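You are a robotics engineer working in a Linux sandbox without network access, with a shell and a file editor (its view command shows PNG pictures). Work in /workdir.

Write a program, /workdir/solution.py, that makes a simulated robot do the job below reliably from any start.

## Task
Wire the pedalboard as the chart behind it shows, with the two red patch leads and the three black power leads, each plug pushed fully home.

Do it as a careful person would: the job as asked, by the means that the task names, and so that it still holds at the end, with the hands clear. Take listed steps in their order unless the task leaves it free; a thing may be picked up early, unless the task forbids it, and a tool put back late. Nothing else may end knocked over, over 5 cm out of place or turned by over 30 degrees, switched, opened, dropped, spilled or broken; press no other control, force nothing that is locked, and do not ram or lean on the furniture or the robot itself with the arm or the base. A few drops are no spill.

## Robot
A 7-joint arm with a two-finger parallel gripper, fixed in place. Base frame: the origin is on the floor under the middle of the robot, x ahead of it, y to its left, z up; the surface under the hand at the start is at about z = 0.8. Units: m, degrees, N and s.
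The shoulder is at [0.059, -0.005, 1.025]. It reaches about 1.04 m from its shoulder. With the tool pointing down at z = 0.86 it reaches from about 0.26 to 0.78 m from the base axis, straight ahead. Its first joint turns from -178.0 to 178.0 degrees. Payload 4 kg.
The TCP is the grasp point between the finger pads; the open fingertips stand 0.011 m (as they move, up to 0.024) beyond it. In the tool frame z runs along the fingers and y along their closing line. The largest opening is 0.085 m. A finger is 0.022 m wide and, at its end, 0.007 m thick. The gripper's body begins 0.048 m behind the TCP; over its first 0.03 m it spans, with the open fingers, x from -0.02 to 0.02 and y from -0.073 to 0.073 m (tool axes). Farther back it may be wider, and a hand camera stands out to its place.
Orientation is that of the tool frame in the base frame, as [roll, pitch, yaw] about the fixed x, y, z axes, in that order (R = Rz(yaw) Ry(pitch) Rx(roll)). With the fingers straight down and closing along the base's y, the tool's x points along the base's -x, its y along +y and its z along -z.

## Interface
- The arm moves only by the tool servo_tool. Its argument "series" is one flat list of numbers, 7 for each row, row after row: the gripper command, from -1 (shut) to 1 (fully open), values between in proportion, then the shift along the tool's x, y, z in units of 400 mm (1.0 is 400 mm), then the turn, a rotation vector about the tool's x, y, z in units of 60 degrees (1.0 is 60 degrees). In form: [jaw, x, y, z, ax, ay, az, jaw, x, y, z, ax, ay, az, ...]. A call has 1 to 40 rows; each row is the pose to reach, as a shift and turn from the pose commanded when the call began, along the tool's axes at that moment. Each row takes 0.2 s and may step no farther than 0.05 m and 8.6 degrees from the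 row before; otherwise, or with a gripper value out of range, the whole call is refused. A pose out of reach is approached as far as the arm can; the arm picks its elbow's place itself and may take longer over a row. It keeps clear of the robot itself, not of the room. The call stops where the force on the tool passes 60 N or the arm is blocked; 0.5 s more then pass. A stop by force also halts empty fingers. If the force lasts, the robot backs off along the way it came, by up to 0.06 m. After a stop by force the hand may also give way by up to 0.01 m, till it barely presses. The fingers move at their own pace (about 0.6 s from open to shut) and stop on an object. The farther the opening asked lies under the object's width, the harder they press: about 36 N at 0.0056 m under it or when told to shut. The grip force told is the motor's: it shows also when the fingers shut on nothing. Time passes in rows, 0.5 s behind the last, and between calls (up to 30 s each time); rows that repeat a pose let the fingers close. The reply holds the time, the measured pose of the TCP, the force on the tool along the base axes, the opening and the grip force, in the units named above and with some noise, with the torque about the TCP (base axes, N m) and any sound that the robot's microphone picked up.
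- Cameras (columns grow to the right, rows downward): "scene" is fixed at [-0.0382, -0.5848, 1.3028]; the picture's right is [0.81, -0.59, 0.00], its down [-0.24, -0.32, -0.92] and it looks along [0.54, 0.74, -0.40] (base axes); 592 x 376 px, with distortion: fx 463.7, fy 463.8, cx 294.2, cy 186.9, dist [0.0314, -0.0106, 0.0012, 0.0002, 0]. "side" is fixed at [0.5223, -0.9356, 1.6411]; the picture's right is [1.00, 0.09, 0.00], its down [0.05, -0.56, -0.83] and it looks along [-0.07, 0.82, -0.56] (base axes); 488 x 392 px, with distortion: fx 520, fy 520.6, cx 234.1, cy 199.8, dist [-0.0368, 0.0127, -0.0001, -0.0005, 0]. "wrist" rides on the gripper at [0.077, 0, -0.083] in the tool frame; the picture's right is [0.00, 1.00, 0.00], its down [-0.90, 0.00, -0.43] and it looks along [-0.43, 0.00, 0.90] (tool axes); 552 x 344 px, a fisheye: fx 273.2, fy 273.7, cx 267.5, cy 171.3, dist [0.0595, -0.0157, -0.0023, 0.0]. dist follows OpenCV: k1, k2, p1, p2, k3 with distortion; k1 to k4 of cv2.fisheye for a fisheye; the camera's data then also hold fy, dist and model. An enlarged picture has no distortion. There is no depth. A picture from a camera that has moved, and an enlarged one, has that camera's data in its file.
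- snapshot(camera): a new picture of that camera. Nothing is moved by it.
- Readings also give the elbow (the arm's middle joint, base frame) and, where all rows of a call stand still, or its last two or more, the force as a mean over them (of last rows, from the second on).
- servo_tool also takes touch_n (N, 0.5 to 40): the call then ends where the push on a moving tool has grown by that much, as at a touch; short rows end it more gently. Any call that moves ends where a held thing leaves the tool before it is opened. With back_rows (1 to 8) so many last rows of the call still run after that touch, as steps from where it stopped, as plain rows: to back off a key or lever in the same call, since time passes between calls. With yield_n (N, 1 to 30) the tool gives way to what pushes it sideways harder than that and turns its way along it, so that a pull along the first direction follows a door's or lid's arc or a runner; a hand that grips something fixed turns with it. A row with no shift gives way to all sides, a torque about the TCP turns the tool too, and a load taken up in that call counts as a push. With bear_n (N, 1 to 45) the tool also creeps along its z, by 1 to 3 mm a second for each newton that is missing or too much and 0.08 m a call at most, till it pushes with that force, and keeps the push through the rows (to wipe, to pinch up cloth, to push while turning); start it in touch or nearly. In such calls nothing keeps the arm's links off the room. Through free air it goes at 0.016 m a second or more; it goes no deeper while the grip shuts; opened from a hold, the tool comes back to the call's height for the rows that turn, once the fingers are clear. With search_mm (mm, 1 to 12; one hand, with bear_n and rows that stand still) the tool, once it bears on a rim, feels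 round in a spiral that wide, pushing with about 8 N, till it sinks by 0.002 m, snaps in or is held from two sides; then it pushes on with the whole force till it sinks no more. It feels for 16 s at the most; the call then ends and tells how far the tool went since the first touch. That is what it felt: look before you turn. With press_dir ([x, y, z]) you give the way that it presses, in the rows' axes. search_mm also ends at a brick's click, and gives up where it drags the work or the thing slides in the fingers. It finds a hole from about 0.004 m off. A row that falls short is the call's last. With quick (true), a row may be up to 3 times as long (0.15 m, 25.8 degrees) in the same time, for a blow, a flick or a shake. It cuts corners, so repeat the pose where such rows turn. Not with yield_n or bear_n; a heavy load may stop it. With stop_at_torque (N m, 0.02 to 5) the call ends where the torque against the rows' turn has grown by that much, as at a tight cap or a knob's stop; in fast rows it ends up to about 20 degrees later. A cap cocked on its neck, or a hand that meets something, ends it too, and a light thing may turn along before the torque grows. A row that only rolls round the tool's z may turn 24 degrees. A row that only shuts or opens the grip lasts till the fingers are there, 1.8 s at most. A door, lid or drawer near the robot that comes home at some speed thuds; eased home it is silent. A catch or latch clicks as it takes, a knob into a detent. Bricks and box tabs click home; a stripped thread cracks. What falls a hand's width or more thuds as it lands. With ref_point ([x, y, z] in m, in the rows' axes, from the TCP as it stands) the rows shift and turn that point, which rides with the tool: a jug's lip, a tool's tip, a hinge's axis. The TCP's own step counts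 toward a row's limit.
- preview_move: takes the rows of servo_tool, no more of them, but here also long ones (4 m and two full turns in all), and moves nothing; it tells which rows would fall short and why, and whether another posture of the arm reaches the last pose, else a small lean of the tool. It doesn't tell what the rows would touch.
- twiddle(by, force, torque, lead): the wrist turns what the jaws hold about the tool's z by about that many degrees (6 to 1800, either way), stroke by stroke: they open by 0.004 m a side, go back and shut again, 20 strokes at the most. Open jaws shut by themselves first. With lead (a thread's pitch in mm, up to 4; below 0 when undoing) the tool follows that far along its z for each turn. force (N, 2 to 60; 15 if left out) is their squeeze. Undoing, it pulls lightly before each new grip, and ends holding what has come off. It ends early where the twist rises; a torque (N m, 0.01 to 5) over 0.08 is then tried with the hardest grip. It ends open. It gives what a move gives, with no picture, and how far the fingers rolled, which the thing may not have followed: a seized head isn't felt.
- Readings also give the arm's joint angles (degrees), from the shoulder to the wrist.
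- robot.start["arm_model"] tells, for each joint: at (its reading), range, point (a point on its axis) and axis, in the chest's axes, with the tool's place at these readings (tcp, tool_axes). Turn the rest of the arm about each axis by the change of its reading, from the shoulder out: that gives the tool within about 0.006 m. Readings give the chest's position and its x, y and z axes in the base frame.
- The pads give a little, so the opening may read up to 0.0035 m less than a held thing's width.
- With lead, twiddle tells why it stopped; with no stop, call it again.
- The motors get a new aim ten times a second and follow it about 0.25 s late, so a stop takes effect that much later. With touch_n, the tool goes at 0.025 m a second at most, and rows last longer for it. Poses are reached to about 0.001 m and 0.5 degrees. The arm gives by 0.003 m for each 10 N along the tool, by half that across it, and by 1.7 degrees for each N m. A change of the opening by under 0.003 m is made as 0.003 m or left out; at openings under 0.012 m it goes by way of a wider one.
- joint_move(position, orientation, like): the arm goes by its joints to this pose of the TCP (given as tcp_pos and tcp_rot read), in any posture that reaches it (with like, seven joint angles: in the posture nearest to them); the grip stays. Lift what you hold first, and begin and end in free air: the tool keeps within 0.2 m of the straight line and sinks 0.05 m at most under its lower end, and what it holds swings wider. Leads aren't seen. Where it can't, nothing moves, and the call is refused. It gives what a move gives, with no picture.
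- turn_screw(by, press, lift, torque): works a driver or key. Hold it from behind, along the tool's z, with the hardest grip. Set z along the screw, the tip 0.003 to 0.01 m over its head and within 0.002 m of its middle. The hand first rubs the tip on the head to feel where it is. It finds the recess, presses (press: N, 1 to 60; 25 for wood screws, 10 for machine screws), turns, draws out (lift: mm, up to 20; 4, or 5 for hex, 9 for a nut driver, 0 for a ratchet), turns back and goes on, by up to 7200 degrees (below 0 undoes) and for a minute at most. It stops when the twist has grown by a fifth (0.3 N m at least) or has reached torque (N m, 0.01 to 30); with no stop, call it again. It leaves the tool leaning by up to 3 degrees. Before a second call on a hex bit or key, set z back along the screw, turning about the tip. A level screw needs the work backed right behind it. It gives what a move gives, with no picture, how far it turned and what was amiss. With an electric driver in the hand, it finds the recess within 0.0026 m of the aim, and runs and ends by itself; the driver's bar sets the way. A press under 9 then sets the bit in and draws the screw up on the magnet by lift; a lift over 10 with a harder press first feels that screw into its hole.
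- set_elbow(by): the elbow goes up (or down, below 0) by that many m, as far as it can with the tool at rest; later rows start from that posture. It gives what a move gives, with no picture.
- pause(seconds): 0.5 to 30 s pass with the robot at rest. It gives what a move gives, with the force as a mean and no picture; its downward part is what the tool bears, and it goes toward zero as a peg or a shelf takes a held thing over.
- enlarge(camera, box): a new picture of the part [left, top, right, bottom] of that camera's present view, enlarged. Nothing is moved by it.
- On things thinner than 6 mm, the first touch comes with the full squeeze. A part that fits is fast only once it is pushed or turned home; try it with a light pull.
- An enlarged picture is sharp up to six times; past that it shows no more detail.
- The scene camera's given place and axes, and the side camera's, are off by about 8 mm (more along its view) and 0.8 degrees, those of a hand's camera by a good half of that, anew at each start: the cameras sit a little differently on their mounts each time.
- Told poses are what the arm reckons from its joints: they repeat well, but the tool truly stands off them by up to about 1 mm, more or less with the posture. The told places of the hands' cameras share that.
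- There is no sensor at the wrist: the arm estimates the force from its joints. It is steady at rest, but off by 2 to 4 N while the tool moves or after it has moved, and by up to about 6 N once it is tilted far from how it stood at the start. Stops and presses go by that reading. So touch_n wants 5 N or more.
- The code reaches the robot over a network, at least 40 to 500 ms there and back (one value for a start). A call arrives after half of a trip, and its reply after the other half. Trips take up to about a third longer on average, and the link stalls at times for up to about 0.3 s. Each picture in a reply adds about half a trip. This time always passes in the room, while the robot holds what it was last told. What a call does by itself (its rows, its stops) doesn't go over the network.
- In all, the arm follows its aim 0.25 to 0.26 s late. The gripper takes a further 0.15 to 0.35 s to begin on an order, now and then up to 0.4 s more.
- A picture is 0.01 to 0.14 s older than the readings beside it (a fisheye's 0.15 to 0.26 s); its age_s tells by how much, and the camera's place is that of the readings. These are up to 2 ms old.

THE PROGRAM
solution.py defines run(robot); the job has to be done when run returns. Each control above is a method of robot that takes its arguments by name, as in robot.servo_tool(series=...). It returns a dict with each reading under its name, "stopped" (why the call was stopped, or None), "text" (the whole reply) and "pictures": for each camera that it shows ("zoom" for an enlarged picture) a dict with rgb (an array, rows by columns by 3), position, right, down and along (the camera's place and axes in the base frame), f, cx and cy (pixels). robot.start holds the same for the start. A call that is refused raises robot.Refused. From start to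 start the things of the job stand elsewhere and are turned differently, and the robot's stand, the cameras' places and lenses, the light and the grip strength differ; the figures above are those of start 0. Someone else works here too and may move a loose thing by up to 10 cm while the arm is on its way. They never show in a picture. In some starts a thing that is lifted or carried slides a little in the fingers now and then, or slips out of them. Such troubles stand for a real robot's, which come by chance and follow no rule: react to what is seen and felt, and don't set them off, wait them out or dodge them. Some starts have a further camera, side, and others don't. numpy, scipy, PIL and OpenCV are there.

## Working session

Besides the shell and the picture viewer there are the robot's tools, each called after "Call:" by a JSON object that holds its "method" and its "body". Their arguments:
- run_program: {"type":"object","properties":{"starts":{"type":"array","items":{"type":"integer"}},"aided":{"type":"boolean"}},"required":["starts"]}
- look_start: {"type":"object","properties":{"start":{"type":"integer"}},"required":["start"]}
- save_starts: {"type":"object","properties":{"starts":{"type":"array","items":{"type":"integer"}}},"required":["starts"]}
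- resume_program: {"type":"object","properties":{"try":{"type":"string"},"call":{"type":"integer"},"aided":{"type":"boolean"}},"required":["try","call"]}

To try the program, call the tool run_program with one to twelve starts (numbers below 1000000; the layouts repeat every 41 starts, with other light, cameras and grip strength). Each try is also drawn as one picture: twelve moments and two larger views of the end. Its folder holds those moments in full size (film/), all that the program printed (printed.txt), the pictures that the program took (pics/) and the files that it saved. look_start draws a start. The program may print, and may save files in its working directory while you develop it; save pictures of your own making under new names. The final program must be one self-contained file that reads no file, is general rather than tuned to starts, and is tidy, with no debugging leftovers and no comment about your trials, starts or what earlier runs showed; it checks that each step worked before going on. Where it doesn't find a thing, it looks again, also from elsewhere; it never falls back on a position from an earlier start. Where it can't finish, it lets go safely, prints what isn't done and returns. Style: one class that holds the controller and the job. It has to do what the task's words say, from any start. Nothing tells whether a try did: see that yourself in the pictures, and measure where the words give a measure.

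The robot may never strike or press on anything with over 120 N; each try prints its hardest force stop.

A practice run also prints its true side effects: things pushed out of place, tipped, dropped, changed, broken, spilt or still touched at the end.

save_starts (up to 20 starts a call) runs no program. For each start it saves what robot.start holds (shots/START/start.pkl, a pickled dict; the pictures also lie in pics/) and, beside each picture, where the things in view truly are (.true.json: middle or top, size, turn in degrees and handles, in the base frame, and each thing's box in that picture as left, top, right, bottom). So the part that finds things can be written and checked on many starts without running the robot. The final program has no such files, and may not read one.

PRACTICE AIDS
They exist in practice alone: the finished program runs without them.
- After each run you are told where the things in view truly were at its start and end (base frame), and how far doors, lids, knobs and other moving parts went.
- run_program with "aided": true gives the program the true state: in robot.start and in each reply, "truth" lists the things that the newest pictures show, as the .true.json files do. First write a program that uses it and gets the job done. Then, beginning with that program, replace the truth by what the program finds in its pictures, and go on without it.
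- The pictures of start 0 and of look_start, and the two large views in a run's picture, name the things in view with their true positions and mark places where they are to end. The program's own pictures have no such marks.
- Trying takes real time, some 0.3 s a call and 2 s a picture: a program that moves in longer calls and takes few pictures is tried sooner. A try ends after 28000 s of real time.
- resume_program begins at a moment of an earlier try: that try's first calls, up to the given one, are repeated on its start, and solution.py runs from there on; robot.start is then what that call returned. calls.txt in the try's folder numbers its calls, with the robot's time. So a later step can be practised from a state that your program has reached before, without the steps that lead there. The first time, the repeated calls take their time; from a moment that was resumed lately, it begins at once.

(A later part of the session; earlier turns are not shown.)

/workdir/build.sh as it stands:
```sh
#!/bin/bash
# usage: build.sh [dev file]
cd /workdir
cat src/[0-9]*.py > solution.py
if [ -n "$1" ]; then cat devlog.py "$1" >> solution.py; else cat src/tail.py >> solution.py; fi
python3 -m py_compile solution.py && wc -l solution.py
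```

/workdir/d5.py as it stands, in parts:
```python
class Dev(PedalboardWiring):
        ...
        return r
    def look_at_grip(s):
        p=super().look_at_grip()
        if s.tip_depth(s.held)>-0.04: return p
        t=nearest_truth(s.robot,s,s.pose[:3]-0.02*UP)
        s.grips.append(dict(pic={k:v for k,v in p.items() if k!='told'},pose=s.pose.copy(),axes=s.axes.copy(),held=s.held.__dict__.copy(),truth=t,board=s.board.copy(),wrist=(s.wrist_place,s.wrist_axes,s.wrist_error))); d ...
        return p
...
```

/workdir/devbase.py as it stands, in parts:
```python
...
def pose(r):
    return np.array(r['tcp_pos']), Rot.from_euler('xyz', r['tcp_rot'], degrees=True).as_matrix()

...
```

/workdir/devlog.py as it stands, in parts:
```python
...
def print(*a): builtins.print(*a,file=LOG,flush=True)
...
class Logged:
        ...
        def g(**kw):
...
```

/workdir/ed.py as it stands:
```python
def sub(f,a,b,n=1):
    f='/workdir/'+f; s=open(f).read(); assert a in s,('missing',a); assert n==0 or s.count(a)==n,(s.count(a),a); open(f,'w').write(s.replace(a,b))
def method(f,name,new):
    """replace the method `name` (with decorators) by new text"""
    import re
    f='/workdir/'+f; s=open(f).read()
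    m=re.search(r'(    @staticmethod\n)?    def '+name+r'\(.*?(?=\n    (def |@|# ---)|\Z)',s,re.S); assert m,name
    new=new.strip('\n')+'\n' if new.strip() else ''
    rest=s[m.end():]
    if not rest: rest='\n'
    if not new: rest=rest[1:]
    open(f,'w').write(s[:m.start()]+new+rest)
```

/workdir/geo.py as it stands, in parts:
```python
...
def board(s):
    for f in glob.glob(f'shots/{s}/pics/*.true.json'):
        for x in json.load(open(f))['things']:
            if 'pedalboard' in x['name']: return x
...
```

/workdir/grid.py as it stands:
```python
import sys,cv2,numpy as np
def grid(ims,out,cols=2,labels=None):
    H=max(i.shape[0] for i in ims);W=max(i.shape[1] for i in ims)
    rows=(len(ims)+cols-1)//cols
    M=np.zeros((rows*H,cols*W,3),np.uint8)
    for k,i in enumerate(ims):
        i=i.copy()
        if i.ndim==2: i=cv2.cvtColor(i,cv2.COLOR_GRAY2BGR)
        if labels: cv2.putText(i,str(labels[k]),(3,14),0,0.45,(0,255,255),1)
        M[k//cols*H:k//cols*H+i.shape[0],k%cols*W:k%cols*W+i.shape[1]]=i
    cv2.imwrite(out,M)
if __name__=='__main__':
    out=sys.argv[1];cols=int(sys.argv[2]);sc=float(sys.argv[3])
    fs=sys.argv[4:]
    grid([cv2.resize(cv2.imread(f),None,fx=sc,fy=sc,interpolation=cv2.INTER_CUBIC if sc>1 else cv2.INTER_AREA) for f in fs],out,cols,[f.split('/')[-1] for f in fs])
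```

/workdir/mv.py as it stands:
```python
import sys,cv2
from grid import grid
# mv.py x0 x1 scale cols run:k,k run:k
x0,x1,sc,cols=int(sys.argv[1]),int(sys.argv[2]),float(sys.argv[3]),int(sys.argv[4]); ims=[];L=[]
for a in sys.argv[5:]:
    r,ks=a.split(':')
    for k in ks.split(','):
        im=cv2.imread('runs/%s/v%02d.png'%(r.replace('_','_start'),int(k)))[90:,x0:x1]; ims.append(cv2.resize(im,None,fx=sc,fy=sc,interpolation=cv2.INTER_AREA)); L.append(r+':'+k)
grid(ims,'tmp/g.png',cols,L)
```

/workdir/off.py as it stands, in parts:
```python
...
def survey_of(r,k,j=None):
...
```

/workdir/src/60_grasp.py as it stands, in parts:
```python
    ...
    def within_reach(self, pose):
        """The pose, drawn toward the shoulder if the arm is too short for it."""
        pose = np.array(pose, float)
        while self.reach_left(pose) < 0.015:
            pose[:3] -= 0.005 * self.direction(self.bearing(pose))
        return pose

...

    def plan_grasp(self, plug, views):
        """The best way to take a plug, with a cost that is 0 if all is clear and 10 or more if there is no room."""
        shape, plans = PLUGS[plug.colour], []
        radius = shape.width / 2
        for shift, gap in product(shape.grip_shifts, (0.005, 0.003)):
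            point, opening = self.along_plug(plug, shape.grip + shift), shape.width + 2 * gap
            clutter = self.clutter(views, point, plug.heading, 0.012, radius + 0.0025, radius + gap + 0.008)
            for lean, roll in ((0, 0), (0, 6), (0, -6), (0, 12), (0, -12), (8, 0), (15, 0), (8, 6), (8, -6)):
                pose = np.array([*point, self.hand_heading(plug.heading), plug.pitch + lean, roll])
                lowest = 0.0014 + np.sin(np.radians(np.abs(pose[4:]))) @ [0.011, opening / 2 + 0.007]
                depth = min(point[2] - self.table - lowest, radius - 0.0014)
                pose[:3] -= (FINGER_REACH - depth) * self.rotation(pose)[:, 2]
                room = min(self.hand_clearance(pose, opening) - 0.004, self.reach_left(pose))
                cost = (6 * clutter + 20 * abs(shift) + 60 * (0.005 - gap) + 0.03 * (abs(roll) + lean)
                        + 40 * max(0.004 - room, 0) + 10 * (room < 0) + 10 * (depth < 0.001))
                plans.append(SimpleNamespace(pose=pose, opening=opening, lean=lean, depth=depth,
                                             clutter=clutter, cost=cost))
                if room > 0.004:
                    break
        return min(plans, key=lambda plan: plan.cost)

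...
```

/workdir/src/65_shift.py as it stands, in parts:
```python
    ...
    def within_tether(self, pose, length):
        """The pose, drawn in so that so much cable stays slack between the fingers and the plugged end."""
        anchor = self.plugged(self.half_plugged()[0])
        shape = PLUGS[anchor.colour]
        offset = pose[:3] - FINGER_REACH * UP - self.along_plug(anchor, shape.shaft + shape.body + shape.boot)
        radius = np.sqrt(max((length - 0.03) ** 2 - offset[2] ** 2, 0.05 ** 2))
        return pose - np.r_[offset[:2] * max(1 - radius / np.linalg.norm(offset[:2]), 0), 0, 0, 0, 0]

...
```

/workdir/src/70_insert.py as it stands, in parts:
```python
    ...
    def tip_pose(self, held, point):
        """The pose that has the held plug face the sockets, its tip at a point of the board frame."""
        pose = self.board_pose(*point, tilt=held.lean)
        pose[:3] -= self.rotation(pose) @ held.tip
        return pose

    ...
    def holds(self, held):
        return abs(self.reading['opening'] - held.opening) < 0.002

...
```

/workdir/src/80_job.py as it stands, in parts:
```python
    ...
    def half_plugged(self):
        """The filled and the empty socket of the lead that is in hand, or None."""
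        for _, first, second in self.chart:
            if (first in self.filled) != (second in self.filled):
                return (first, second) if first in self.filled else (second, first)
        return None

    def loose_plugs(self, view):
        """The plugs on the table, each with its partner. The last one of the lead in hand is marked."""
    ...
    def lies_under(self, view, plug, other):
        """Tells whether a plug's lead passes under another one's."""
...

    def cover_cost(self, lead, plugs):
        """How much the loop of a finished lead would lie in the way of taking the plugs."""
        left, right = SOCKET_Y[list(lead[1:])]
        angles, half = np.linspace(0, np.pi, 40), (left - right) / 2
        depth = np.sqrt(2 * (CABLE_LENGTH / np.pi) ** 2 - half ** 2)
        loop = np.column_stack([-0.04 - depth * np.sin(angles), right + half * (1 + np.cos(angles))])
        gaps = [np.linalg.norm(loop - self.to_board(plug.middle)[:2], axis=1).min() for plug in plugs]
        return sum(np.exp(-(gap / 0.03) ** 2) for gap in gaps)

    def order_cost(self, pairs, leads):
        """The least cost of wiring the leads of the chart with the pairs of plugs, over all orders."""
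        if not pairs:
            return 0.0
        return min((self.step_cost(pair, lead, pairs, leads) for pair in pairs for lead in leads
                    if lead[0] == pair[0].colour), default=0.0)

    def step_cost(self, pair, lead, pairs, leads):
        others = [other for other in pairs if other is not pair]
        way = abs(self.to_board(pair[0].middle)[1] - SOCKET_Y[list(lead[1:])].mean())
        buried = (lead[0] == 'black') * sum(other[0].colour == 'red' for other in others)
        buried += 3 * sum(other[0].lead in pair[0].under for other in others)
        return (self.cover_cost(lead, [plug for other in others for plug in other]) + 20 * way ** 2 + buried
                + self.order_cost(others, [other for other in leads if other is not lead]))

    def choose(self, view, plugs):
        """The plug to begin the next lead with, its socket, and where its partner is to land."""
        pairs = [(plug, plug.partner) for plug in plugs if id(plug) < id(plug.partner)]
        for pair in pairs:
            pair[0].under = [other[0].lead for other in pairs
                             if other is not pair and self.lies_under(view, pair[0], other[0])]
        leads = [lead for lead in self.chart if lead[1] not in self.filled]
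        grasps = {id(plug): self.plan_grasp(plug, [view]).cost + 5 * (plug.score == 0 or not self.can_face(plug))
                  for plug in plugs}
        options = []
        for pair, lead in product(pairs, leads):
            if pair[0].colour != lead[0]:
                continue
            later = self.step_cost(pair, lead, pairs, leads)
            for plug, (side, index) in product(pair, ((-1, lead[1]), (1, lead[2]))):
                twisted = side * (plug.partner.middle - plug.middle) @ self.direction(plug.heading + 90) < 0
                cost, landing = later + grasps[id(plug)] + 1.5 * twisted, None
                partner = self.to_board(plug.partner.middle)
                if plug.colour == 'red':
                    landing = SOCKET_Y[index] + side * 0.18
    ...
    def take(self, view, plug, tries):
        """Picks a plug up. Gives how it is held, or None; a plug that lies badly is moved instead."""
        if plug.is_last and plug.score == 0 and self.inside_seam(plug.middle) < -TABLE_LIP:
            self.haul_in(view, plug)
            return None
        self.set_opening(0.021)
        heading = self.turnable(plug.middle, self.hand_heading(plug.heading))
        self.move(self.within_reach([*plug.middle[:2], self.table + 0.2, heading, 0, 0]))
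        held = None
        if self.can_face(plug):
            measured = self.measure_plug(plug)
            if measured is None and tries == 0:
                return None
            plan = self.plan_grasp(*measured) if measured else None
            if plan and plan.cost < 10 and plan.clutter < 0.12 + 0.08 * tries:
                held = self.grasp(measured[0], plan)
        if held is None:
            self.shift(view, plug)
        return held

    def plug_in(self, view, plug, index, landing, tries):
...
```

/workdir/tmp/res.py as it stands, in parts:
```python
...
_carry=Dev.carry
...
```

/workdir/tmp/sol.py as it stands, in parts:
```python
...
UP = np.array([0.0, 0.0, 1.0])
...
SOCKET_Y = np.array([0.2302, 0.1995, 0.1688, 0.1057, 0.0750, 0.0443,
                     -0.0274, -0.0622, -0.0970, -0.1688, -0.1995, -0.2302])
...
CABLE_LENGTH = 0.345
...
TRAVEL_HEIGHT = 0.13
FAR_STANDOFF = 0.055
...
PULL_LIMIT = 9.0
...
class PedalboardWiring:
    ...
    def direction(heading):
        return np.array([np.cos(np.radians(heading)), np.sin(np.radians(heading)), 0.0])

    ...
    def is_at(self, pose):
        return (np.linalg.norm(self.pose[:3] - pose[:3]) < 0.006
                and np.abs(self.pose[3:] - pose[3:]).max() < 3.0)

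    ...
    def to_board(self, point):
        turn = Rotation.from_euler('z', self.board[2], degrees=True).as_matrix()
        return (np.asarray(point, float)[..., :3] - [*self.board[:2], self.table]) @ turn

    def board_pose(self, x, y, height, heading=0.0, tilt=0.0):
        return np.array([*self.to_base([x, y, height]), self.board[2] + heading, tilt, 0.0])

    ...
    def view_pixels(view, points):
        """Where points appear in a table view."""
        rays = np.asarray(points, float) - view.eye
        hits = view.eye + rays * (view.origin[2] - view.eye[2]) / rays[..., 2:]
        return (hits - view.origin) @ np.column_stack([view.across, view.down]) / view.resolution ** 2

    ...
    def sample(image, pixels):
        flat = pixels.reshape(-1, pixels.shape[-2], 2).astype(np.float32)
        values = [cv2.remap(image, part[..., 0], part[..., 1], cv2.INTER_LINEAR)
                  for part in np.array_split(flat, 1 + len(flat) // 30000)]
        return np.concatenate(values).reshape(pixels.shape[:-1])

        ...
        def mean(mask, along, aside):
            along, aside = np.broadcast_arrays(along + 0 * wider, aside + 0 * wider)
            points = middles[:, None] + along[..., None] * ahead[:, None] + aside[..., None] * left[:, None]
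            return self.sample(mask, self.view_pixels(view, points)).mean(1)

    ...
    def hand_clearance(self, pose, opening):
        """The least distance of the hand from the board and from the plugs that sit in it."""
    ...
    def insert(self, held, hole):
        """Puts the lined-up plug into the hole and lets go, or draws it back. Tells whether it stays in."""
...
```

View /workdir/tmp/g.png

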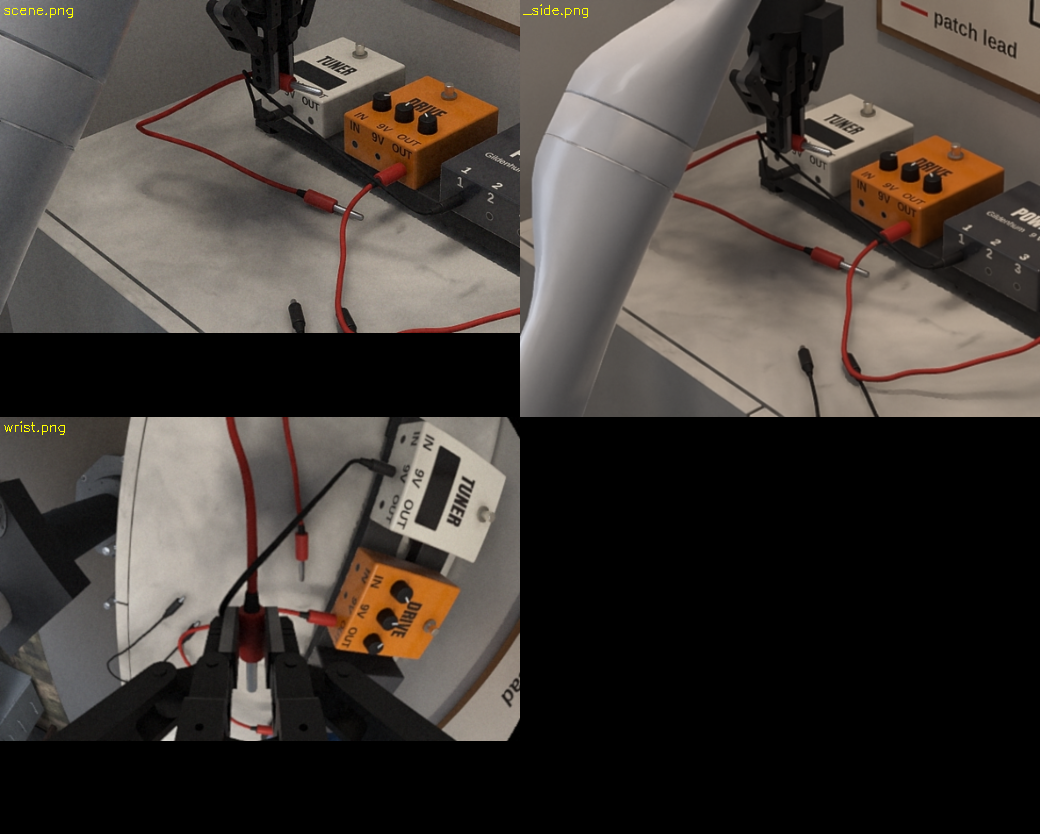

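```bash
cd /workdir && python3 - <<'EOF'
from ed import *
method('src/70_insert.py','carry','''
    def draw_out(self, held):
        """Lifts the held plug nose up and onward, so that a cable that lies across its own slides off behind."""
        start = self.pose
        onward = start[:3] + 0.1 * self.direction(start[3])
        onward -= max(self.to_board(onward)[0] + 0.04, 0) * self.direction(self.board[2])
        waypoints = [np.r_[start[:2], self.table + 0.09, start[3], 25, 0],
                     np.r_[start[:2], self.table + TRAVEL_HEIGHT, start[3], 45, 0],
                     np.r_[onward[:2], self.table + 0.2, start[3], 50, 0],
                     np.r_[onward[:2], self.table + 0.2, start[3], 0, 0]]
        for waypoint in waypoints:
            if self.half_plugged():
                waypoint = self.within_tether(waypoint, CABLE_LENGTH)
            self.move(self.within_reach(waypoint), step=0.01, touch_n=PULL_LIMIT)
            if self.reading['stopped'] or not self.holds(held):
                return False
        return True

    def carry(self, held, index, landing):
        """Takes the held plug over the place in front of its socket, setting its partner down at a landing."""
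        if held.covered and not self.draw_out(held):
            return False
        goal = self.tip_pose(held, [-FAR_STANDOFF, SOCKET_Y[index], 0])
        goal[2] = self.table + TRAVEL_HEIGHT
        waypoints = [np.r_[self.pose[:2], max(self.pose[2], goal[2]), self.pose[3:]]]
        if held.colour == 'black' and not self.half_plugged():
            # Turned high up, the cable twists instead of sweeping its other plug along.
            waypoints += [self.within_reach(np.r_[self.pose[:2], self.table + 0.27, heading, 0, 0])
                          for heading in (self.pose[3], goal[3])]
        if landing is not None:
            waypoints += [self.within_reach(np.r_[self.pose[:2], self.table + 0.27, self.pose[3], 0, 0]),
                          self.within_reach(self.board_pose(-0.1, landing, 0.34)),
                          self.within_reach(self.board_pose(-0.1, landing, 0.27))]
        for waypoint in waypoints + [goal]:
            self.move(waypoint, step=0.01, touch_n=PULL_LIMIT)
            if self.reading['stopped'] or not self.holds(held):
                return False
        return self.is_at(goal)
''')
sub('src/80_job.py','''        if held is None:
            return False
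        hole =''','''        if held is None:
            return False
        held.covered = self.is_covered(view, plug)
        hole =''')
sub('src/60_grasp.py','''    def plan_grasp(self, plug, views):''','''    def is_covered(self, view, plug):
        """Tells whether another cable crosses a plug's own close behind it."""
        points = np.vstack([plug.middle, plug.cable[:20]])
        points = cv2.resize(points, (3, 8 * len(points)))
        left = np.cross(UP, np.gradient(points, axis=0))
        left /= np.linalg.norm(left, axis=1, keepdims=True) + 1e-9
        beside = [self.sample(view.leads, self.view_pixels(view, points + side * 0.01 * left)) for side in (-1, 1)]
        return np.minimum(*(cv2.dilate(values, np.ones(31)) for values in beside)).max() > 0.5

    def plan_grasp(self, plug, views):''')
sub('d5.py','''    def look_at_grip(s):''','''    def draw_out(s,held):
        r=super().draw_out(held); print('NOTE DRAW',r); return r
    def look_at_grip(s):''')
EOF
cat > tmp/x1.py <<'EOF'
_move=Dev.move; _draw=Dev.draw_out; _carry=Dev.carry
Dev.film=False; Dev.nf=0
def shot(s):
    cam='scene'; c=s.robot.start['pictures'][cam]; p=s.pose[:3].copy(); p[2]=s.table+0.11
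    d=p-np.array(c['position']); u=c['cx']+c['f']*(d@c['right'])/(d@c['along']); v=c['cy']+c['f']*(d@c['down'])/(d@c['along'])
    H,W=c['rgb'].shape[:2]; u=np.clip(u,90,W-90); v=np.clip(v,70,H-70)
    z=s.robot.enlarge(camera=cam,box=[int(u-90),int(v-70),int(u+90),int(v+70)])['pictures']['zoom']; s.nf+=1; cv2.imwrite('hook_%02d.png'%s.nf,z['rgb'][:,:,::-1])
def move(s,*a,**k):
    r=_move(s,*a,**k)
    if s.film: print('NOTE mv',r,s.to_board(s.pose).round(2),s.pose[3:].round(),s.reading['force']); shot(s)
    return r
def carry(s,held,index,landing):
    s.film=True; r=_carry(s,held,index,landing); s.film=False
    if not r or STOP: raise SystemExit
    return r
STOP=True
Dev.carry=carry; Dev.move=move
EOF
cat > hk.sh <<'EOF'
#!/bin/bash
cd /workdir; grep NOTE runs/$1/log.txt | cut -c1-120; python3 -c "
import cv2,glob
from grid import grid
fs=sorted(glob.glob('runs/$1/hook_*.png')); ims=[cv2.imread(f) for f in fs]; ims=[cv2.resize(i,(300,int(300*i.shape[0]/i.shape[1])),interpolation=cv2.INTER_AREA) for i in ims]; grid(ims,'tmp/g.png',4,[f[-6:-4] for f in fs])"
EOF
chmod +x hk.sh; python3 mkres.py 027_25 6 tmp/x1.py
```

```text
1734 solution.py
call 178
```

Call:
{"method": "resume_program", "body": {"try": "027_start25", "call": 178}}

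```text
start 25: the program ran to its end; ended at 448 s after 33 calls; force stops 0; side effects: patch lead a is still touched; picture: runs/029_start25/film.png
truly, at the start (base frame, m): red patch lead middle [0.14, 0.608, 0.803]; patch plug middle [0.229, 0.528, 0.807], turned 149.0 degrees; patch plug middle [0.253, 0.569, 0.807], turned -132.0 degrees; red patch lead middle [0.402, 0.351, 0.803]; patch plug middle [0.311, 0.429, 0.807], turned -159.0 degrees; patch plug middle [0.349, 0.459, 0.807], turned -167.0 degrees; black power lead middle [0.009, 0.673, 0.802]; power plug middle [0.074, 0.582, 0.805], turned 49.0 degrees; power plug middle [0.105, 0.619, 0.806], turned -16.0 degrees; black power lead middle [0.291, 0.287, 0.801]; power plug middle [0.235, 0.384, 0.805], turned 18.0 degrees; power plug middle [0.281, 0.398, 0.805], turned 18.0 degrees; black power lead middle [0.526, 0.145, 0.802]; power plug middle [0.435, 0.211, 0.805], turned -142.0 degrees; power plug middle [0.471, 0.243, 0.805], turned 48.0 degrees
truly, at the end (base frame, m): red patch lead middle [0.132, 0.488, 0.845]; patch plug middle [0.217, 0.55, 0.912], turned -58.0 degrees; patch plug middle [0.203, 0.585, 0.808], turned 117.0 degrees; red patch lead middle [0.327, 0.422, 0.83]; patch plug middle [0.323, 0.568, 0.849], turned -12.0 degrees; patch plug middle [0.474, 0.419, 0.849], turned 133.0 degrees; black power lead middle [0.224, 0.53, 0.826]; power plug middle [0.368, 0.513, 0.849], turned 141.0 degrees; power plug middle [0.206, 0.672, 0.849], turned 135.0 degrees; black power lead middle [0.286, 0.303, 0.802]; power plug middle [0.242, 0.412, 0.806], turned 14.0 degrees; power plug middle [0.283, 0.406, 0.806], turned 22.0 degrees; black power lead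 middle [0.526, 0.145, 0.802]; power plug middle [0.435, 0.211, 0.805], turned -142.0 degrees; power plug middle [0.471, 0.243, 0.805], turned 48.0 degrees; pedalboard middle [0.399, 0.584, 0.845], turned -45.0 degrees
```

```bash
cd /workdir && ./hk.sh 029_start25
```

```text
NOTE guess [-0.51 -0.12]
NOTE mv True [-0.1   0.09  0.09] [-31.  25.  -0.] [-1.2, 0.8, -0.1]
NOTE mv True [-0.1   0.09  0.13] [-30.  45.  -0.] [0.2, 1.8, 1.6]
NOTE mv True [-0.08 -0.    0.2 ] [-31.  50.   0.] [-1.3, 2.9, 0.1]
NOTE mv True [-0.08 -0.    0.2 ] [-30.   0.   0.] [-0.4, -1.7, 0.6]
NOTE DRAW True
NOTE mv True [-0.08 -0.    0.2 ] [-30.   0.   0.] [-0.4, -1.6, 0.2]
NOTE mv True [-0.08 -0.    0.27] [-30.   0.   0.] [0.4, -0.1, -1.5]
NOTE mv True [-0.17  0.22  0.34] [45. -0. -0.] [-2.1, 2.0, -0.1]
NOTE mv True [-0.14  0.25  0.27] [46.  0. -0.] [-0.6, 0.1, 0.7]
NOTE mv True [-0.1   0.11  0.13] [46. -0. -0.] [-1.0, 0.2, 0.1]
```

View /workdir/tmp/g.png

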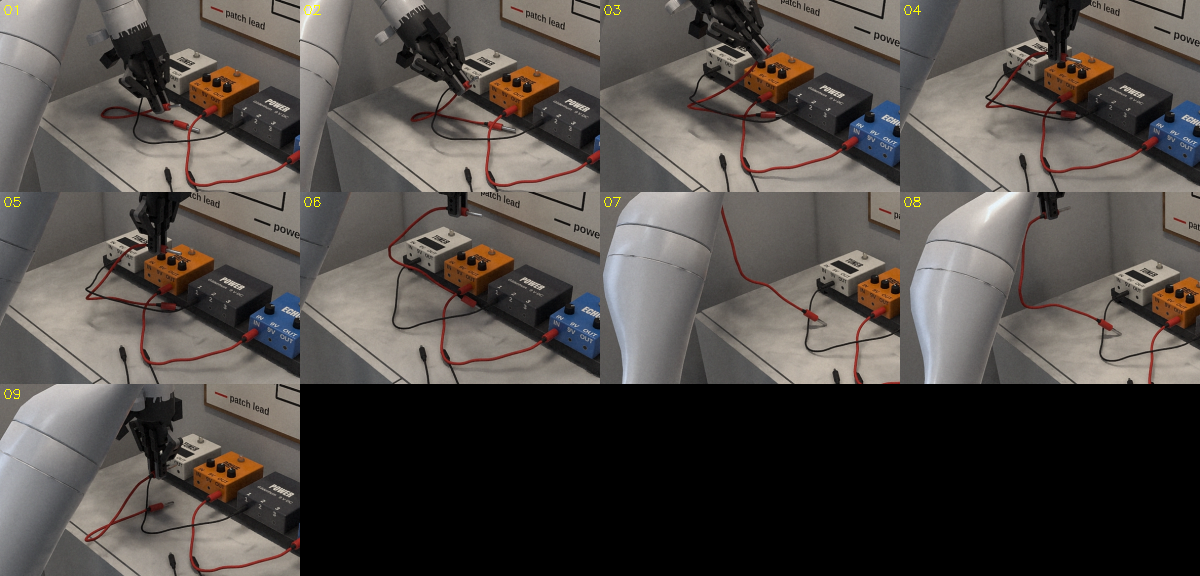

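```bash
cd /workdir && sed -i 's/^STOP=True/STOP=False/' tmp/x1.py && python3 mkres.py 027_28 10 tmp/x1.py
```

```text
1734 solution.py
call 314
```

Call:
{"method": "resume_program", "body": {"try": "027_start28", "call": 314}}

```text
start 28: the program ran to its end; ended at 756 s after 21 calls; force stops 0; side effects: power lead a is still touched; patch lead is still touched; picture: runs/030_start28/film.png
truly, at the start (base frame, m): red patch lead middle [0.351, 0.526, 0.803]; patch plug middle [0.411, 0.423, 0.807], turned 141.0 degrees; patch plug middle [0.447, 0.455, 0.807], turned -149.0 degrees; red patch lead middle [0.613, 0.303, 0.803]; patch plug middle [0.498, 0.336, 0.807], turned -134.0 degrees; patch plug middle [0.52, 0.378, 0.807], turned -142.0 degrees; black power lead middle [0.139, 0.581, 0.802]; power plug middle [0.197, 0.486, 0.805], turned -148.0 degrees; power plug middle [0.232, 0.519, 0.805], turned 64.0 degrees; black power lead middle [0.383, 0.444, 0.802]; power plug middle [0.295, 0.513, 0.805], turned -151.0 degrees; power plug middle [0.332, 0.543, 0.805], turned 52.0 degrees; black power lead middle [0.54, 0.178, 0.802]; power plug middle [0.446, 0.239, 0.805], turned -144.0 degrees; power plug middle [0.48, 0.273, 0.805], turned 67.0 degrees
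truly, at the end (base frame, m): red patch lead middle [0.312, 0.537, 0.905]; patch plug middle [0.411, 0.555, 0.849], turned -39.0 degrees; patch plug middle [0.365, 0.597, 0.849], turned 127.0 degrees; red patch lead middle [0.467, 0.367, 0.828]; patch plug middle [0.457, 0.512, 0.849], turned 122.0 degrees; patch plug middle [0.614, 0.369, 0.849], turned 135.0 degrees; black power lead middle [0.411, 0.406, 0.826]; power plug middle [0.531, 0.435, 0.849], turned -48.0 degrees; power plug middle [0.43, 0.528, 0.849], turned 138.0 degrees; black power lead middle [0.313, 0.487, 0.836]; power plug middle [0.271, 0.553, 0.946], turned 122.0 degrees; power plug middle [0.321, 0.6, 0.806], turned -165.0 degrees; black power lead middle [0.525, 0.298, 0.826]; power plug middle [0.557, 0.411, 0.849], turned -38.0 degrees; power plug middle [0.632, 0.342, 0.849], turned -25.0 degrees; pedalboard middle [0.534, 0.531, 0.845], turned -43.0 degrees
```

```bash
cd /workdir && ./hk.sh 030_start28; grep "#" runs/030_start28/log.txt | tail -6 | cut -c1-260
```

```text
NOTE mv True [-0.12  0.15  0.09] [123.  25.   0.] [-0.8, -0.7, -1.0]
NOTE mv True [-0.12  0.15  0.13] [124.  45.  -0.] [0.0, 0.1, -3.7]
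NOTE mv False [-0.1   0.19  0.15] [123.  46.   0.] [2.5, 0.1, -5.0]
NOTE DRAW False
NOTE carryfail 0.0109 stopped in row 7: the force on the tool changed by as much as was asked; the commanded pos [-0.1  
  #16 t748.9 servo8 {'touch_n': 9.0} b=[-0.1176  0.15    0.09  ] rot=[179.7, 24.8, -56.6] F=[-0.8, -0.7, -1.0] op=0.0109 q=[  15   64  -79   89 -128  -59   29]  
  #17 enlarge {'camera': 'scene', 'box': [172, 123, 352, 263]} ['stopped', 'text', '2.71 times; it has an f, cx and cy of its own', 'pictures'] None
  #18 t751.8 servo6 {'touch_n': 9.0} b=[-0.118   0.1499  0.1295] rot=[-179.7, 45.2, -56.2] F=[0.0, 0.1, -3.7] op=0.0109 q=[   2   74  -90   95 -131  -50   36]  
  #19 enlarge {'camera': 'scene', 'box': [171, 123, 351, 263]} ['stopped', 'text', '2.71 times; it has an f, cx and cy of its own', 'pictures'] None
  #20 t755.3 servo14 {'touch_n': 9.0} b=[-0.1048  0.1873  0.1525] rot=[179.7, 46.1, -56.7] F=[2.5, 0.1, -5.0] op=0.0109 q=[   7   72  -90   91 -132  -49   34] stopped in row 7: the force on the tool changed by as much as was asked; the commanded pose now lies 
  #21 enlarge {'camera': 'scene', 'box': [166, 118, 346, 258]} ['stopped', 'text', '2.71 times; it has an f, cx and cy of its own', 'pictures'] None
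```

View /workdir/tmp/g.png

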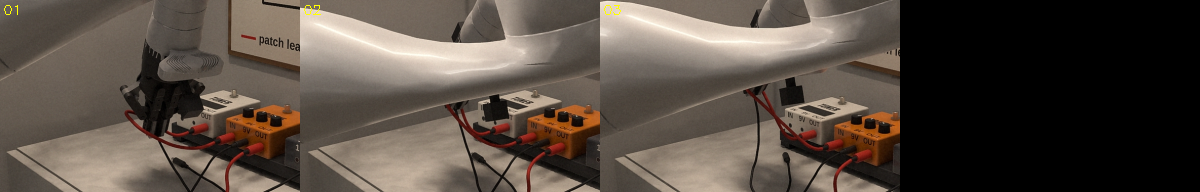

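```bash
cd /workdir && python3 - <<'EOF'
from ed import *
sub('src/70_insert.py','''        start = self.pose
        onward = start[:3] + 0.1 * self.direction(start[3])
        onward -= max(self.to_board(onward)[0] + 0.04, 0) * self.direction(self.board[2])
        waypoints = [np.r_[start[:2], self.table + 0.09, start[3], 25, 0],
                     np.r_[start[:2], self.table + TRAVEL_HEIGHT, start[3], 45, 0],
                     np.r_[onward[:2], self.table + 0.2, start[3], 50, 0],
                     np.r_[onward[:2], self.table + 0.2, start[3], 0, 0]]
''','''        start = self.pose.copy()
        if held.enclosed:
            # Across a narrow loop the plug would catch like a toggle.
            start[2:4] = start[2] + 0.003, self.board[2]
        onward = start[:3] + 0.1 * self.direction(start[3])
        onward -= max(self.to_board(onward)[0] + 0.06, 0) * self.direction(self.board[2])
        waypoints = [start,
                     np.r_[start[:2], self.table + 0.09, start[3], 25, 0],
                     np.r_[start[:2], self.table + TRAVEL_HEIGHT, start[3], 40, 0],
                     np.r_[onward[:2], self.table + 0.2, start[3], 45, 0],
                     np.r_[onward[:2], self.table + 0.2, start[3], 0, 0]]
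''')
sub('src/80_job.py','''        held.covered = self.is_covered(view, plug)
''','''        held.covered, held.enclosed = self.is_covered(view, plug), True
''')
EOF
python3 mkres.py 027_28 10 tmp/x1.py
```

```text
1738 solution.py
call 314
```

Call:
{"method": "resume_program", "body": {"try": "027_start28", "call": 314}}

```text
start 28: the program ran to its end; ended at 1005 s after 155 calls; force stops 0; side effects: none; picture: runs/031_start28/film.png
truly, at the start (base frame, m): red patch lead middle [0.351, 0.526, 0.803]; patch plug middle [0.411, 0.423, 0.807], turned 141.0 degrees; patch plug middle [0.447, 0.455, 0.807], turned -149.0 degrees; red patch lead middle [0.613, 0.303, 0.803]; patch plug middle [0.498, 0.336, 0.807], turned -134.0 degrees; patch plug middle [0.52, 0.378, 0.807], turned -142.0 degrees; black power lead middle [0.139, 0.581, 0.802]; power plug middle [0.197, 0.486, 0.805], turned -148.0 degrees; power plug middle [0.232, 0.519, 0.805], turned 64.0 degrees; black power lead middle [0.383, 0.444, 0.802]; power plug middle [0.295, 0.513, 0.805], turned -151.0 degrees; power plug middle [0.332, 0.543, 0.805], turned 52.0 degrees; black power lead middle [0.54, 0.178, 0.802]; power plug middle [0.446, 0.239, 0.805], turned -144.0 degrees; power plug middle [0.48, 0.273, 0.805], turned 67.0 degrees
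truly, at the end (base frame, m): red patch lead middle [0.312, 0.492, 0.826]; patch plug middle [0.412, 0.555, 0.849], turned -45.0 degrees; patch plug middle [0.365, 0.597, 0.849], turned 140.0 degrees; red patch lead middle [0.467, 0.368, 0.827]; patch plug middle [0.457, 0.512, 0.849], turned 107.0 degrees; patch plug middle [0.614, 0.369, 0.849], turned 135.0 degrees; black power lead middle [0.41, 0.407, 0.826]; power plug middle [0.531, 0.435, 0.849], turned -51.0 degrees; power plug middle [0.43, 0.528, 0.849], turned 141.0 degrees; black power lead middle [0.359, 0.469, 0.831]; power plug middle [0.338, 0.613, 0.849], turned -31.0 degrees; power plug middle [0.505, 0.459, 0.849], turned 144.0 degrees; black power lead middle [0.525, 0.298, 0.826]; power plug middle [0.557, 0.411, 0.849], turned -38.0 degrees; power plug middle [0.632, 0.342, 0.849], turned -23.0 degrees; pedalboard middle [0.534, 0.531, 0.845], turned -43.0 degrees
```

```bash
cd /workdir && ./hk.sh 031_start28
```

```text
NOTE nomeasure
NOTE mv True [-0.12  0.15  0.03] [47. -0. -0.] [-1.0, 0.3, 0.5]
NOTE mv True [-0.12  0.15  0.09] [47. 25.  0.] [-0.3, 0.1, 1.0]
NOTE mv True [-0.12  0.15  0.13] [47. 40.  0.] [0.8, 0.9, -0.7]
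NOTE mv True [-0.06  0.15  0.2 ] [47. 45.  0.] [1.3, 1.1, -0.1]
NOTE mv True [-0.06  0.15  0.2 ] [48. -0.  0.] [0.6, -0.1, 1.0]
NOTE DRAW True
NOTE mv True [-0.06  0.15  0.2 ] [48.  0.  0.] [0.6, -0.2, 1.0]
NOTE mv True [-0.06  0.15  0.27] [48.  0.  0.] [0.0, -0.2, -0.4]
NOTE mv True [-0.06  0.15  0.27] [48.  0.  0.] [-0.1, -0.2, -0.4]
NOTE mv True [-0.09  0.2   0.13] [48. -0.  0.] [-0.4, 0.3, 1.6]
NOTE guess [-0.04  0.18]
NOTE nomeasure
NOTE mv True [-0.12  0.08  0.03] [48.  0.  0.] [0.0, 0.0, 1.1]
NOTE mv True [-0.12  0.08  0.09] [48. 25. -0.] [-0.2, 0.6, 0.9]
NOTE mv True [-0.12  0.08  0.13] [47. 40.  0.] [0.7, 2.3, 0.6]
NOTE mv True [-0.06  0.08  0.2 ] [48. 45. -0.] [0.1, 1.2, 0.2]
NOTE mv True [-0.06  0.08  0.2 ] [48. -0. -0.] [-0.1, -1.0, -0.2]
NOTE DRAW True
NOTE mv True [-0.06  0.08  0.2 ] [48. -0. -0.] [-0.1, -1.0, -0.2]
NOTE mv True [-0.08 -0.03  0.13] [48. -0. -0.] [-0.9, 0.9, 0.7]
```

View /workdir/tmp/g.png

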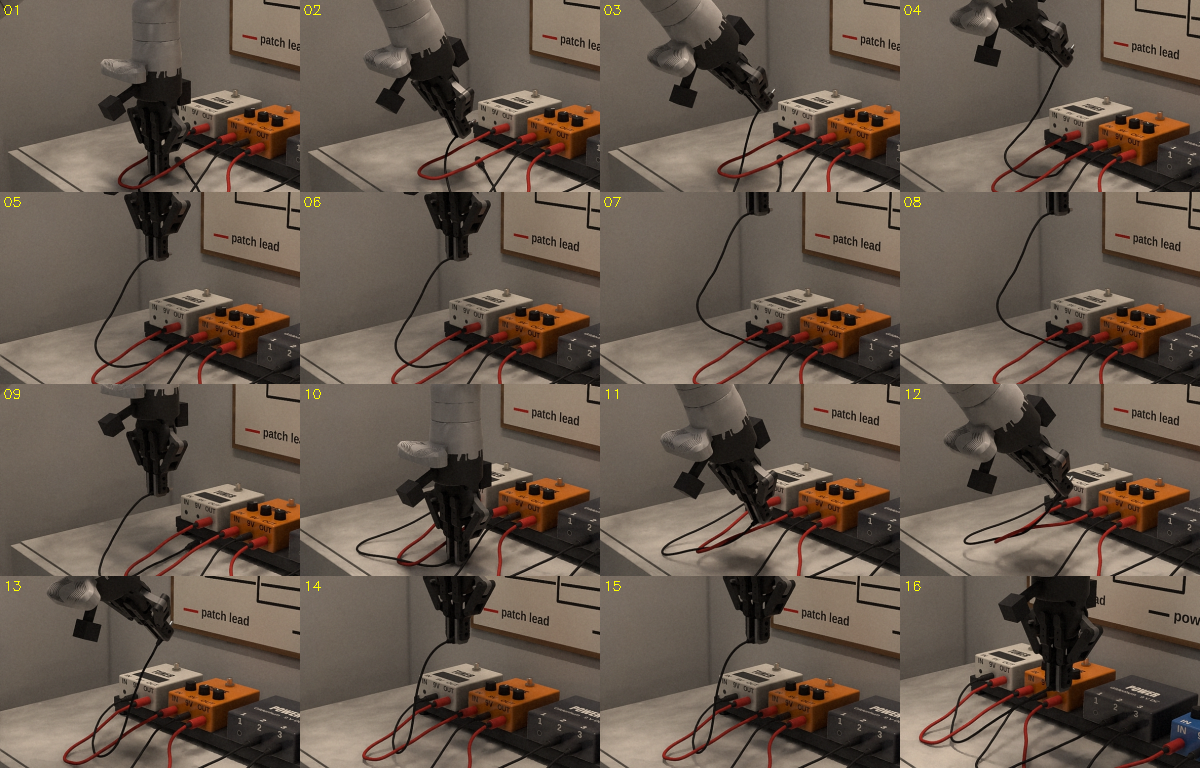

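```bash
cd /workdir && python3 - <<'EOF'
from ed import *
method('src/80_job.py','cover_cost','''
    def enclosure(self, lead, plug):
        """How tightly the loop of a finished lead would enclose a plug."""
        left, right = SOCKET_Y[list(lead[1:])]
        x, y, _ = self.to_board(plug.middle)
        return np.clip(1 + min(left - y, y - right, x + 0.19) / 0.025, 0, 1) * 0.012 / (left - right) ** 2

    def cover_cost(self, lead, pair):
        """How much the loop of a finished lead would lie in the way of taking a pair of plugs."""
        left, right = SOCKET_Y[list(lead[1:])]
        angles, half = np.linspace(0, np.pi, 40), (left - right) / 2
        depth = np.sqrt(2 * (CABLE_LENGTH / np.pi) ** 2 - half ** 2)
        loop = np.column_stack([-0.04 - depth * np.sin(angles), right + half * (1 + np.cos(angles))])
        costs = []
        for plug in pair:
            points = self.to_board(np.vstack([plug.middle, plug.cable[:20]]))[:, :2]
            gaps = np.linalg.norm(points[:, None] - loop, axis=2).min(1)
            weights = np.r_[1, np.linspace(0.6, 0, len(gaps) - 1)]
            costs.append((weights * np.exp(-(gaps / 0.025) ** 2)).max() + self.enclosure(lead, plug))
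        return min(costs) + 0.5 * max(costs)
''')
method('src/80_job.py','step_cost','''
    def step_cost(self, pair, lead, pairs, leads):
        """The least cost of all the wiring if it begins with this pair of plugs for this lead of the chart."""
        others = [other for other in pairs if other is not pair]
        way = abs(self.to_board(pair[0].middle)[1] - SOCKET_Y[list(lead[1:])].mean())
        cost = 20 * way ** 2 + self.order_cost(others, [other for other in leads if other is not lead])
        for other, _ in others:
            cost += other.cover[lead] * (2 if other.colour == 'red' else 1) + 2 * (other.lead in pair[0].under)
        return cost
''')
sub('src/80_job.py','''        for pair in pairs:
            pair[0].under = [other[0].lead for other in pairs
                             if other is not pair and self.lies_under(view, pair[0], other[0])]
        leads = [lead for lead in self.chart if lead[1] not in self.filled]
''','''        leads = [lead for lead in self.chart if lead[1] not in self.filled]
        for pair in pairs:
            pair[0].cover = {lead: self.cover_cost(lead, pair) for lead in leads}
            pair[0].under = [other[0].lead for other in pairs
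                             if other is not pair and self.lies_under(view, pair[0], other[0])]
''')
sub('src/80_job.py','''        held.covered, held.enclosed = self.is_covered(view, plug), True
''','''        held.enclosed = any(self.enclosure(lead, plug) > 1 for lead in self.chart
                            if lead[1] in self.filled and lead[2] in self.filled)
        held.covered = held.enclosed or self.is_covered(view, plug)
''')
sub('src/70_insert.py','''        start = self.pose.copy()
        if held.enclosed:
            # Across a narrow loop the plug would catch like a toggle.
            start[2:4] = start[2] + 0.003, self.board[2]
''','''        start = self.pose + [0, 0, 0.003, 0, 0, 0]
        # Across a narrow loop the plug would catch like a toggle.
        turned = np.linspace(start, np.r_[start[:3], self.board[2], 0, 0], 7)
        if held.enclosed and min(self.hand_clearance(pose, held.opening) for pose in turned[1:]) > 0.004:
            start = turned[-1]
''')
EOF
cat > t_ch.py <<'EOF'
from off import *
from itertools import product
for r in sys.argv[1:]:
    try: j,view,V=survey_of(r,1)
    except Exception as e: print(r,'ERR',str(e)[:50]); continue
    P=j.loose_plugs(view); c=j.choose(view,P)
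    pairs=[(p,p.partner) for p in P if id(p)<id(p.partner)]; leads=list(j.chart)
    nm=lambda p:'%s%+d'%(p.colour[0],round(50*(j.to_board(p.middle)[1]+j.to_board(p.partner.middle)[1]))); by={p.lead:nm(p) for p in P}
    out=[]; tot=j.order_cost(pairs,leads); first=True
    while pairs:
        o=[(j.step_cost(p,l,pairs,leads),i,l) for i,p in enumerate(pairs) for l in leads if l[0]==p[0].colour]
        if first: o=[x for x in o if c[0] in pairs[x[1]] and c[1] in x[2]] if 0 else [x for x in o if any(c[0] is q for q in pairs[x[1]]) and c[1] in x[2]]
        cst,i,l=min(o); p=pairs.pop(i); leads.remove(l); first=False
        out.append('%s>%d:%d(%.1f)'%(nm(p[0]),l[1],l[2],cst-j.order_cost(pairs,leads)))
    print(r[4:],len(P),' '.join(by[p.lead]+'<'+','.join(by[u] for u in p.under) for p in P if getattr(p,'under',None)),'|',' '.join(out),'cov',sum(j.is_covered(view,p) for p in P))
EOF
python3 t_ch.py 018_1 021_2 019_3 023_4 018_5 023_6 018_7 027_8 019_9 027_10 021_11 023_12 023_13 019_16 021_17 021_23 027_25 027_27 027_28 027_35
```

```text
018_1 ERR 'wrist'
2 10 b-13<r-10 | b+8>1:6(0.7) r+4>2:3(0.2) r-10>5:9(1.0) b-13>8:10(0.0) b+24>4:7(1.0) cov 10
3 10 b-20<r-5 | r+8>2:3(0.3) r-5>5:9(0.7) b+1>4:7(0.0) b-20>8:10(0.0) b+20>1:6(0.4) cov 10
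4 10  | b+17>1:6(2.1) r+7>2:3(0.3) r-7>5:9(0.6) b+8>4:7(0.1) b-15>8:10(0.0) cov 10
018_5 ERR 'wrist'
6 10 b+7<r-3 | b-14>8:10(1.1) r-3>5:9(0.7) b+7>4:7(0.1) r+17>2:3(0.0) b+27>1:6(0.7) cov 10
018_7 ERR 'wrist'
8 10 b-3<b-14 | r+16>2:3(0.0) r-7>5:9(2.1) b-14>8:10(0.4) b-3>4:7(0.0) b+24>1:6(0.4) cov 10
9 10 b+11<b-6 | b-6>8:10(0.2) r+6>5:9(0.5) b+11>4:7(0.2) r+20>2:3(0.1) b+30>1:6(1.0) cov 10
10 10 r+5<b+13 | b+13>1:6(1.2) r+5>2:3(0.2) r-6>5:9(0.4) b-16>8:10(0.0) b+26>4:7(1.3) cov 10
11 10  | b+2>4:7(0.0) r+17>2:3(0.0) r-14>5:9(0.8) b-15>8:10(0.0) b+22>1:6(0.3) cov 10
12 10 b-20<r-13 | b+12>1:6(1.4) r+5>2:3(0.1) b-2>4:7(0.0) r-13>5:9(0.2) b-20>8:10(0.1) cov 10
13 10 r-9<b-17 b-17<r-9 | r-9>5:9(2.5) b+10>4:7(0.4) r+11>2:3(0.0) b-17>8:10(0.0) b+27>1:6(0.7) cov 10
16 10 b-17<r-8 | r-8>5:9(1.2) b+7>4:7(0.1) r+14>2:3(0.0) b-17>8:10(0.0) b+27>1:6(0.6) cov 10
17 10 b+21<r+14 | b-18>8:10(0.5) r+0>5:9(0.1) b+14>4:7(0.3) r+14>2:3(0.1) b+21>1:6(0.3) cov 10
23 10 r+4<b+1 | b-17>8:10(0.1) r+4>5:9(2.7) r+17>2:3(0.0) b+1>4:7(0.0) b+25>1:6(0.5) cov 10
25 10  | r-6>5:9(0.9) r+10>2:3(0.0) b-3>4:7(0.0) b+23>1:6(0.4) b-29>8:10(0.4) cov 10
27 10 b+20<r+10 b+0<b-18 | r+10>2:3(0.2) r-13>5:9(1.7) b-18>8:10(0.3) b+0>4:7(0.0) b+20>1:6(0.2) cov 10
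28 10  | b+16>1:6(1.3) r+2>2:3(0.2) r-11>5:9(0.3) b-13>8:10(0.0) b+21>4:7(0.9) cov 10
35 10 r-13<b-24 b-24<r-13 | r+1>2:3(1.4) b-1>4:7(0.0) r-13>5:9(2.1) b-24>8:10(0.2) b+19>1:6(0.2) cov 10
```

```bash
cd /workdir && python3 - <<'EOF'
from ed import *
sub('src/60_grasp.py','''        points = cv2.resize(points, (3, 8 * len(points)))
''','''        points = cv2.resize(points, (3, 8 * len(points)))[4:-4]
''')
EOF
python3 - <<'EOF'
import sys; sys.path.insert(0,'/workdir')
from off import *
j,view,V=survey_of('027_25',1); P=j.loose_plugs(view)
print([(p.colour[0],j.to_board(p.middle)[:2].round(2).tolist(),bool(j.is_covered(view,p))) for p in P])
a=[p for p in P if p.colour=='red' and j.to_board(p.middle)[1]>0.05][0]; b=[p for p in P if p.colour=='black' and j.to_board(p.middle)[1]>0.2][0]
print(j.lies_under(view,a,b),j.lies_under(view,b,a),j.lies_under(view,a.partner,b),j.lies_under(view,b.partner,a))
lines = [np.vstack([end.middle, end.cable, end.partner.middle]) for end in (a,b)]
lines = [cv2.resize(line, (3, 4 * len(line))) for line in lines]
gaps = np.linalg.norm((lines[0][:, None] - lines[1])[..., :2], axis=2); print(gaps.min(),np.unravel_index(gaps.argmin(),gaps.shape),gaps.shape)
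EOF
python3 mv.py 100 1050 0.55 2 023_4:1 023_12:1 027_10:1 021_23:1 027_35:1 023_13:1
```

```text
[('r', [-0.1, 0.09], False), ('r', [-0.11, -0.06], False), ('r', [-0.05, 0.1], False), ('r', [-0.07, -0.06], False), ('b', [-0.15, -0.05], False), ('b', [-0.2, -0.02], False), ('b', [-0.17, 0.23], False), ('b', [-0.12, 0.23], True), ('b', [-0.13, -0.29], False), ('b', [-0.18, -0.29], False)]
False False False False
0.0007332724038279764 (np.int64(115), np.int64(226)) (232, 240)
```

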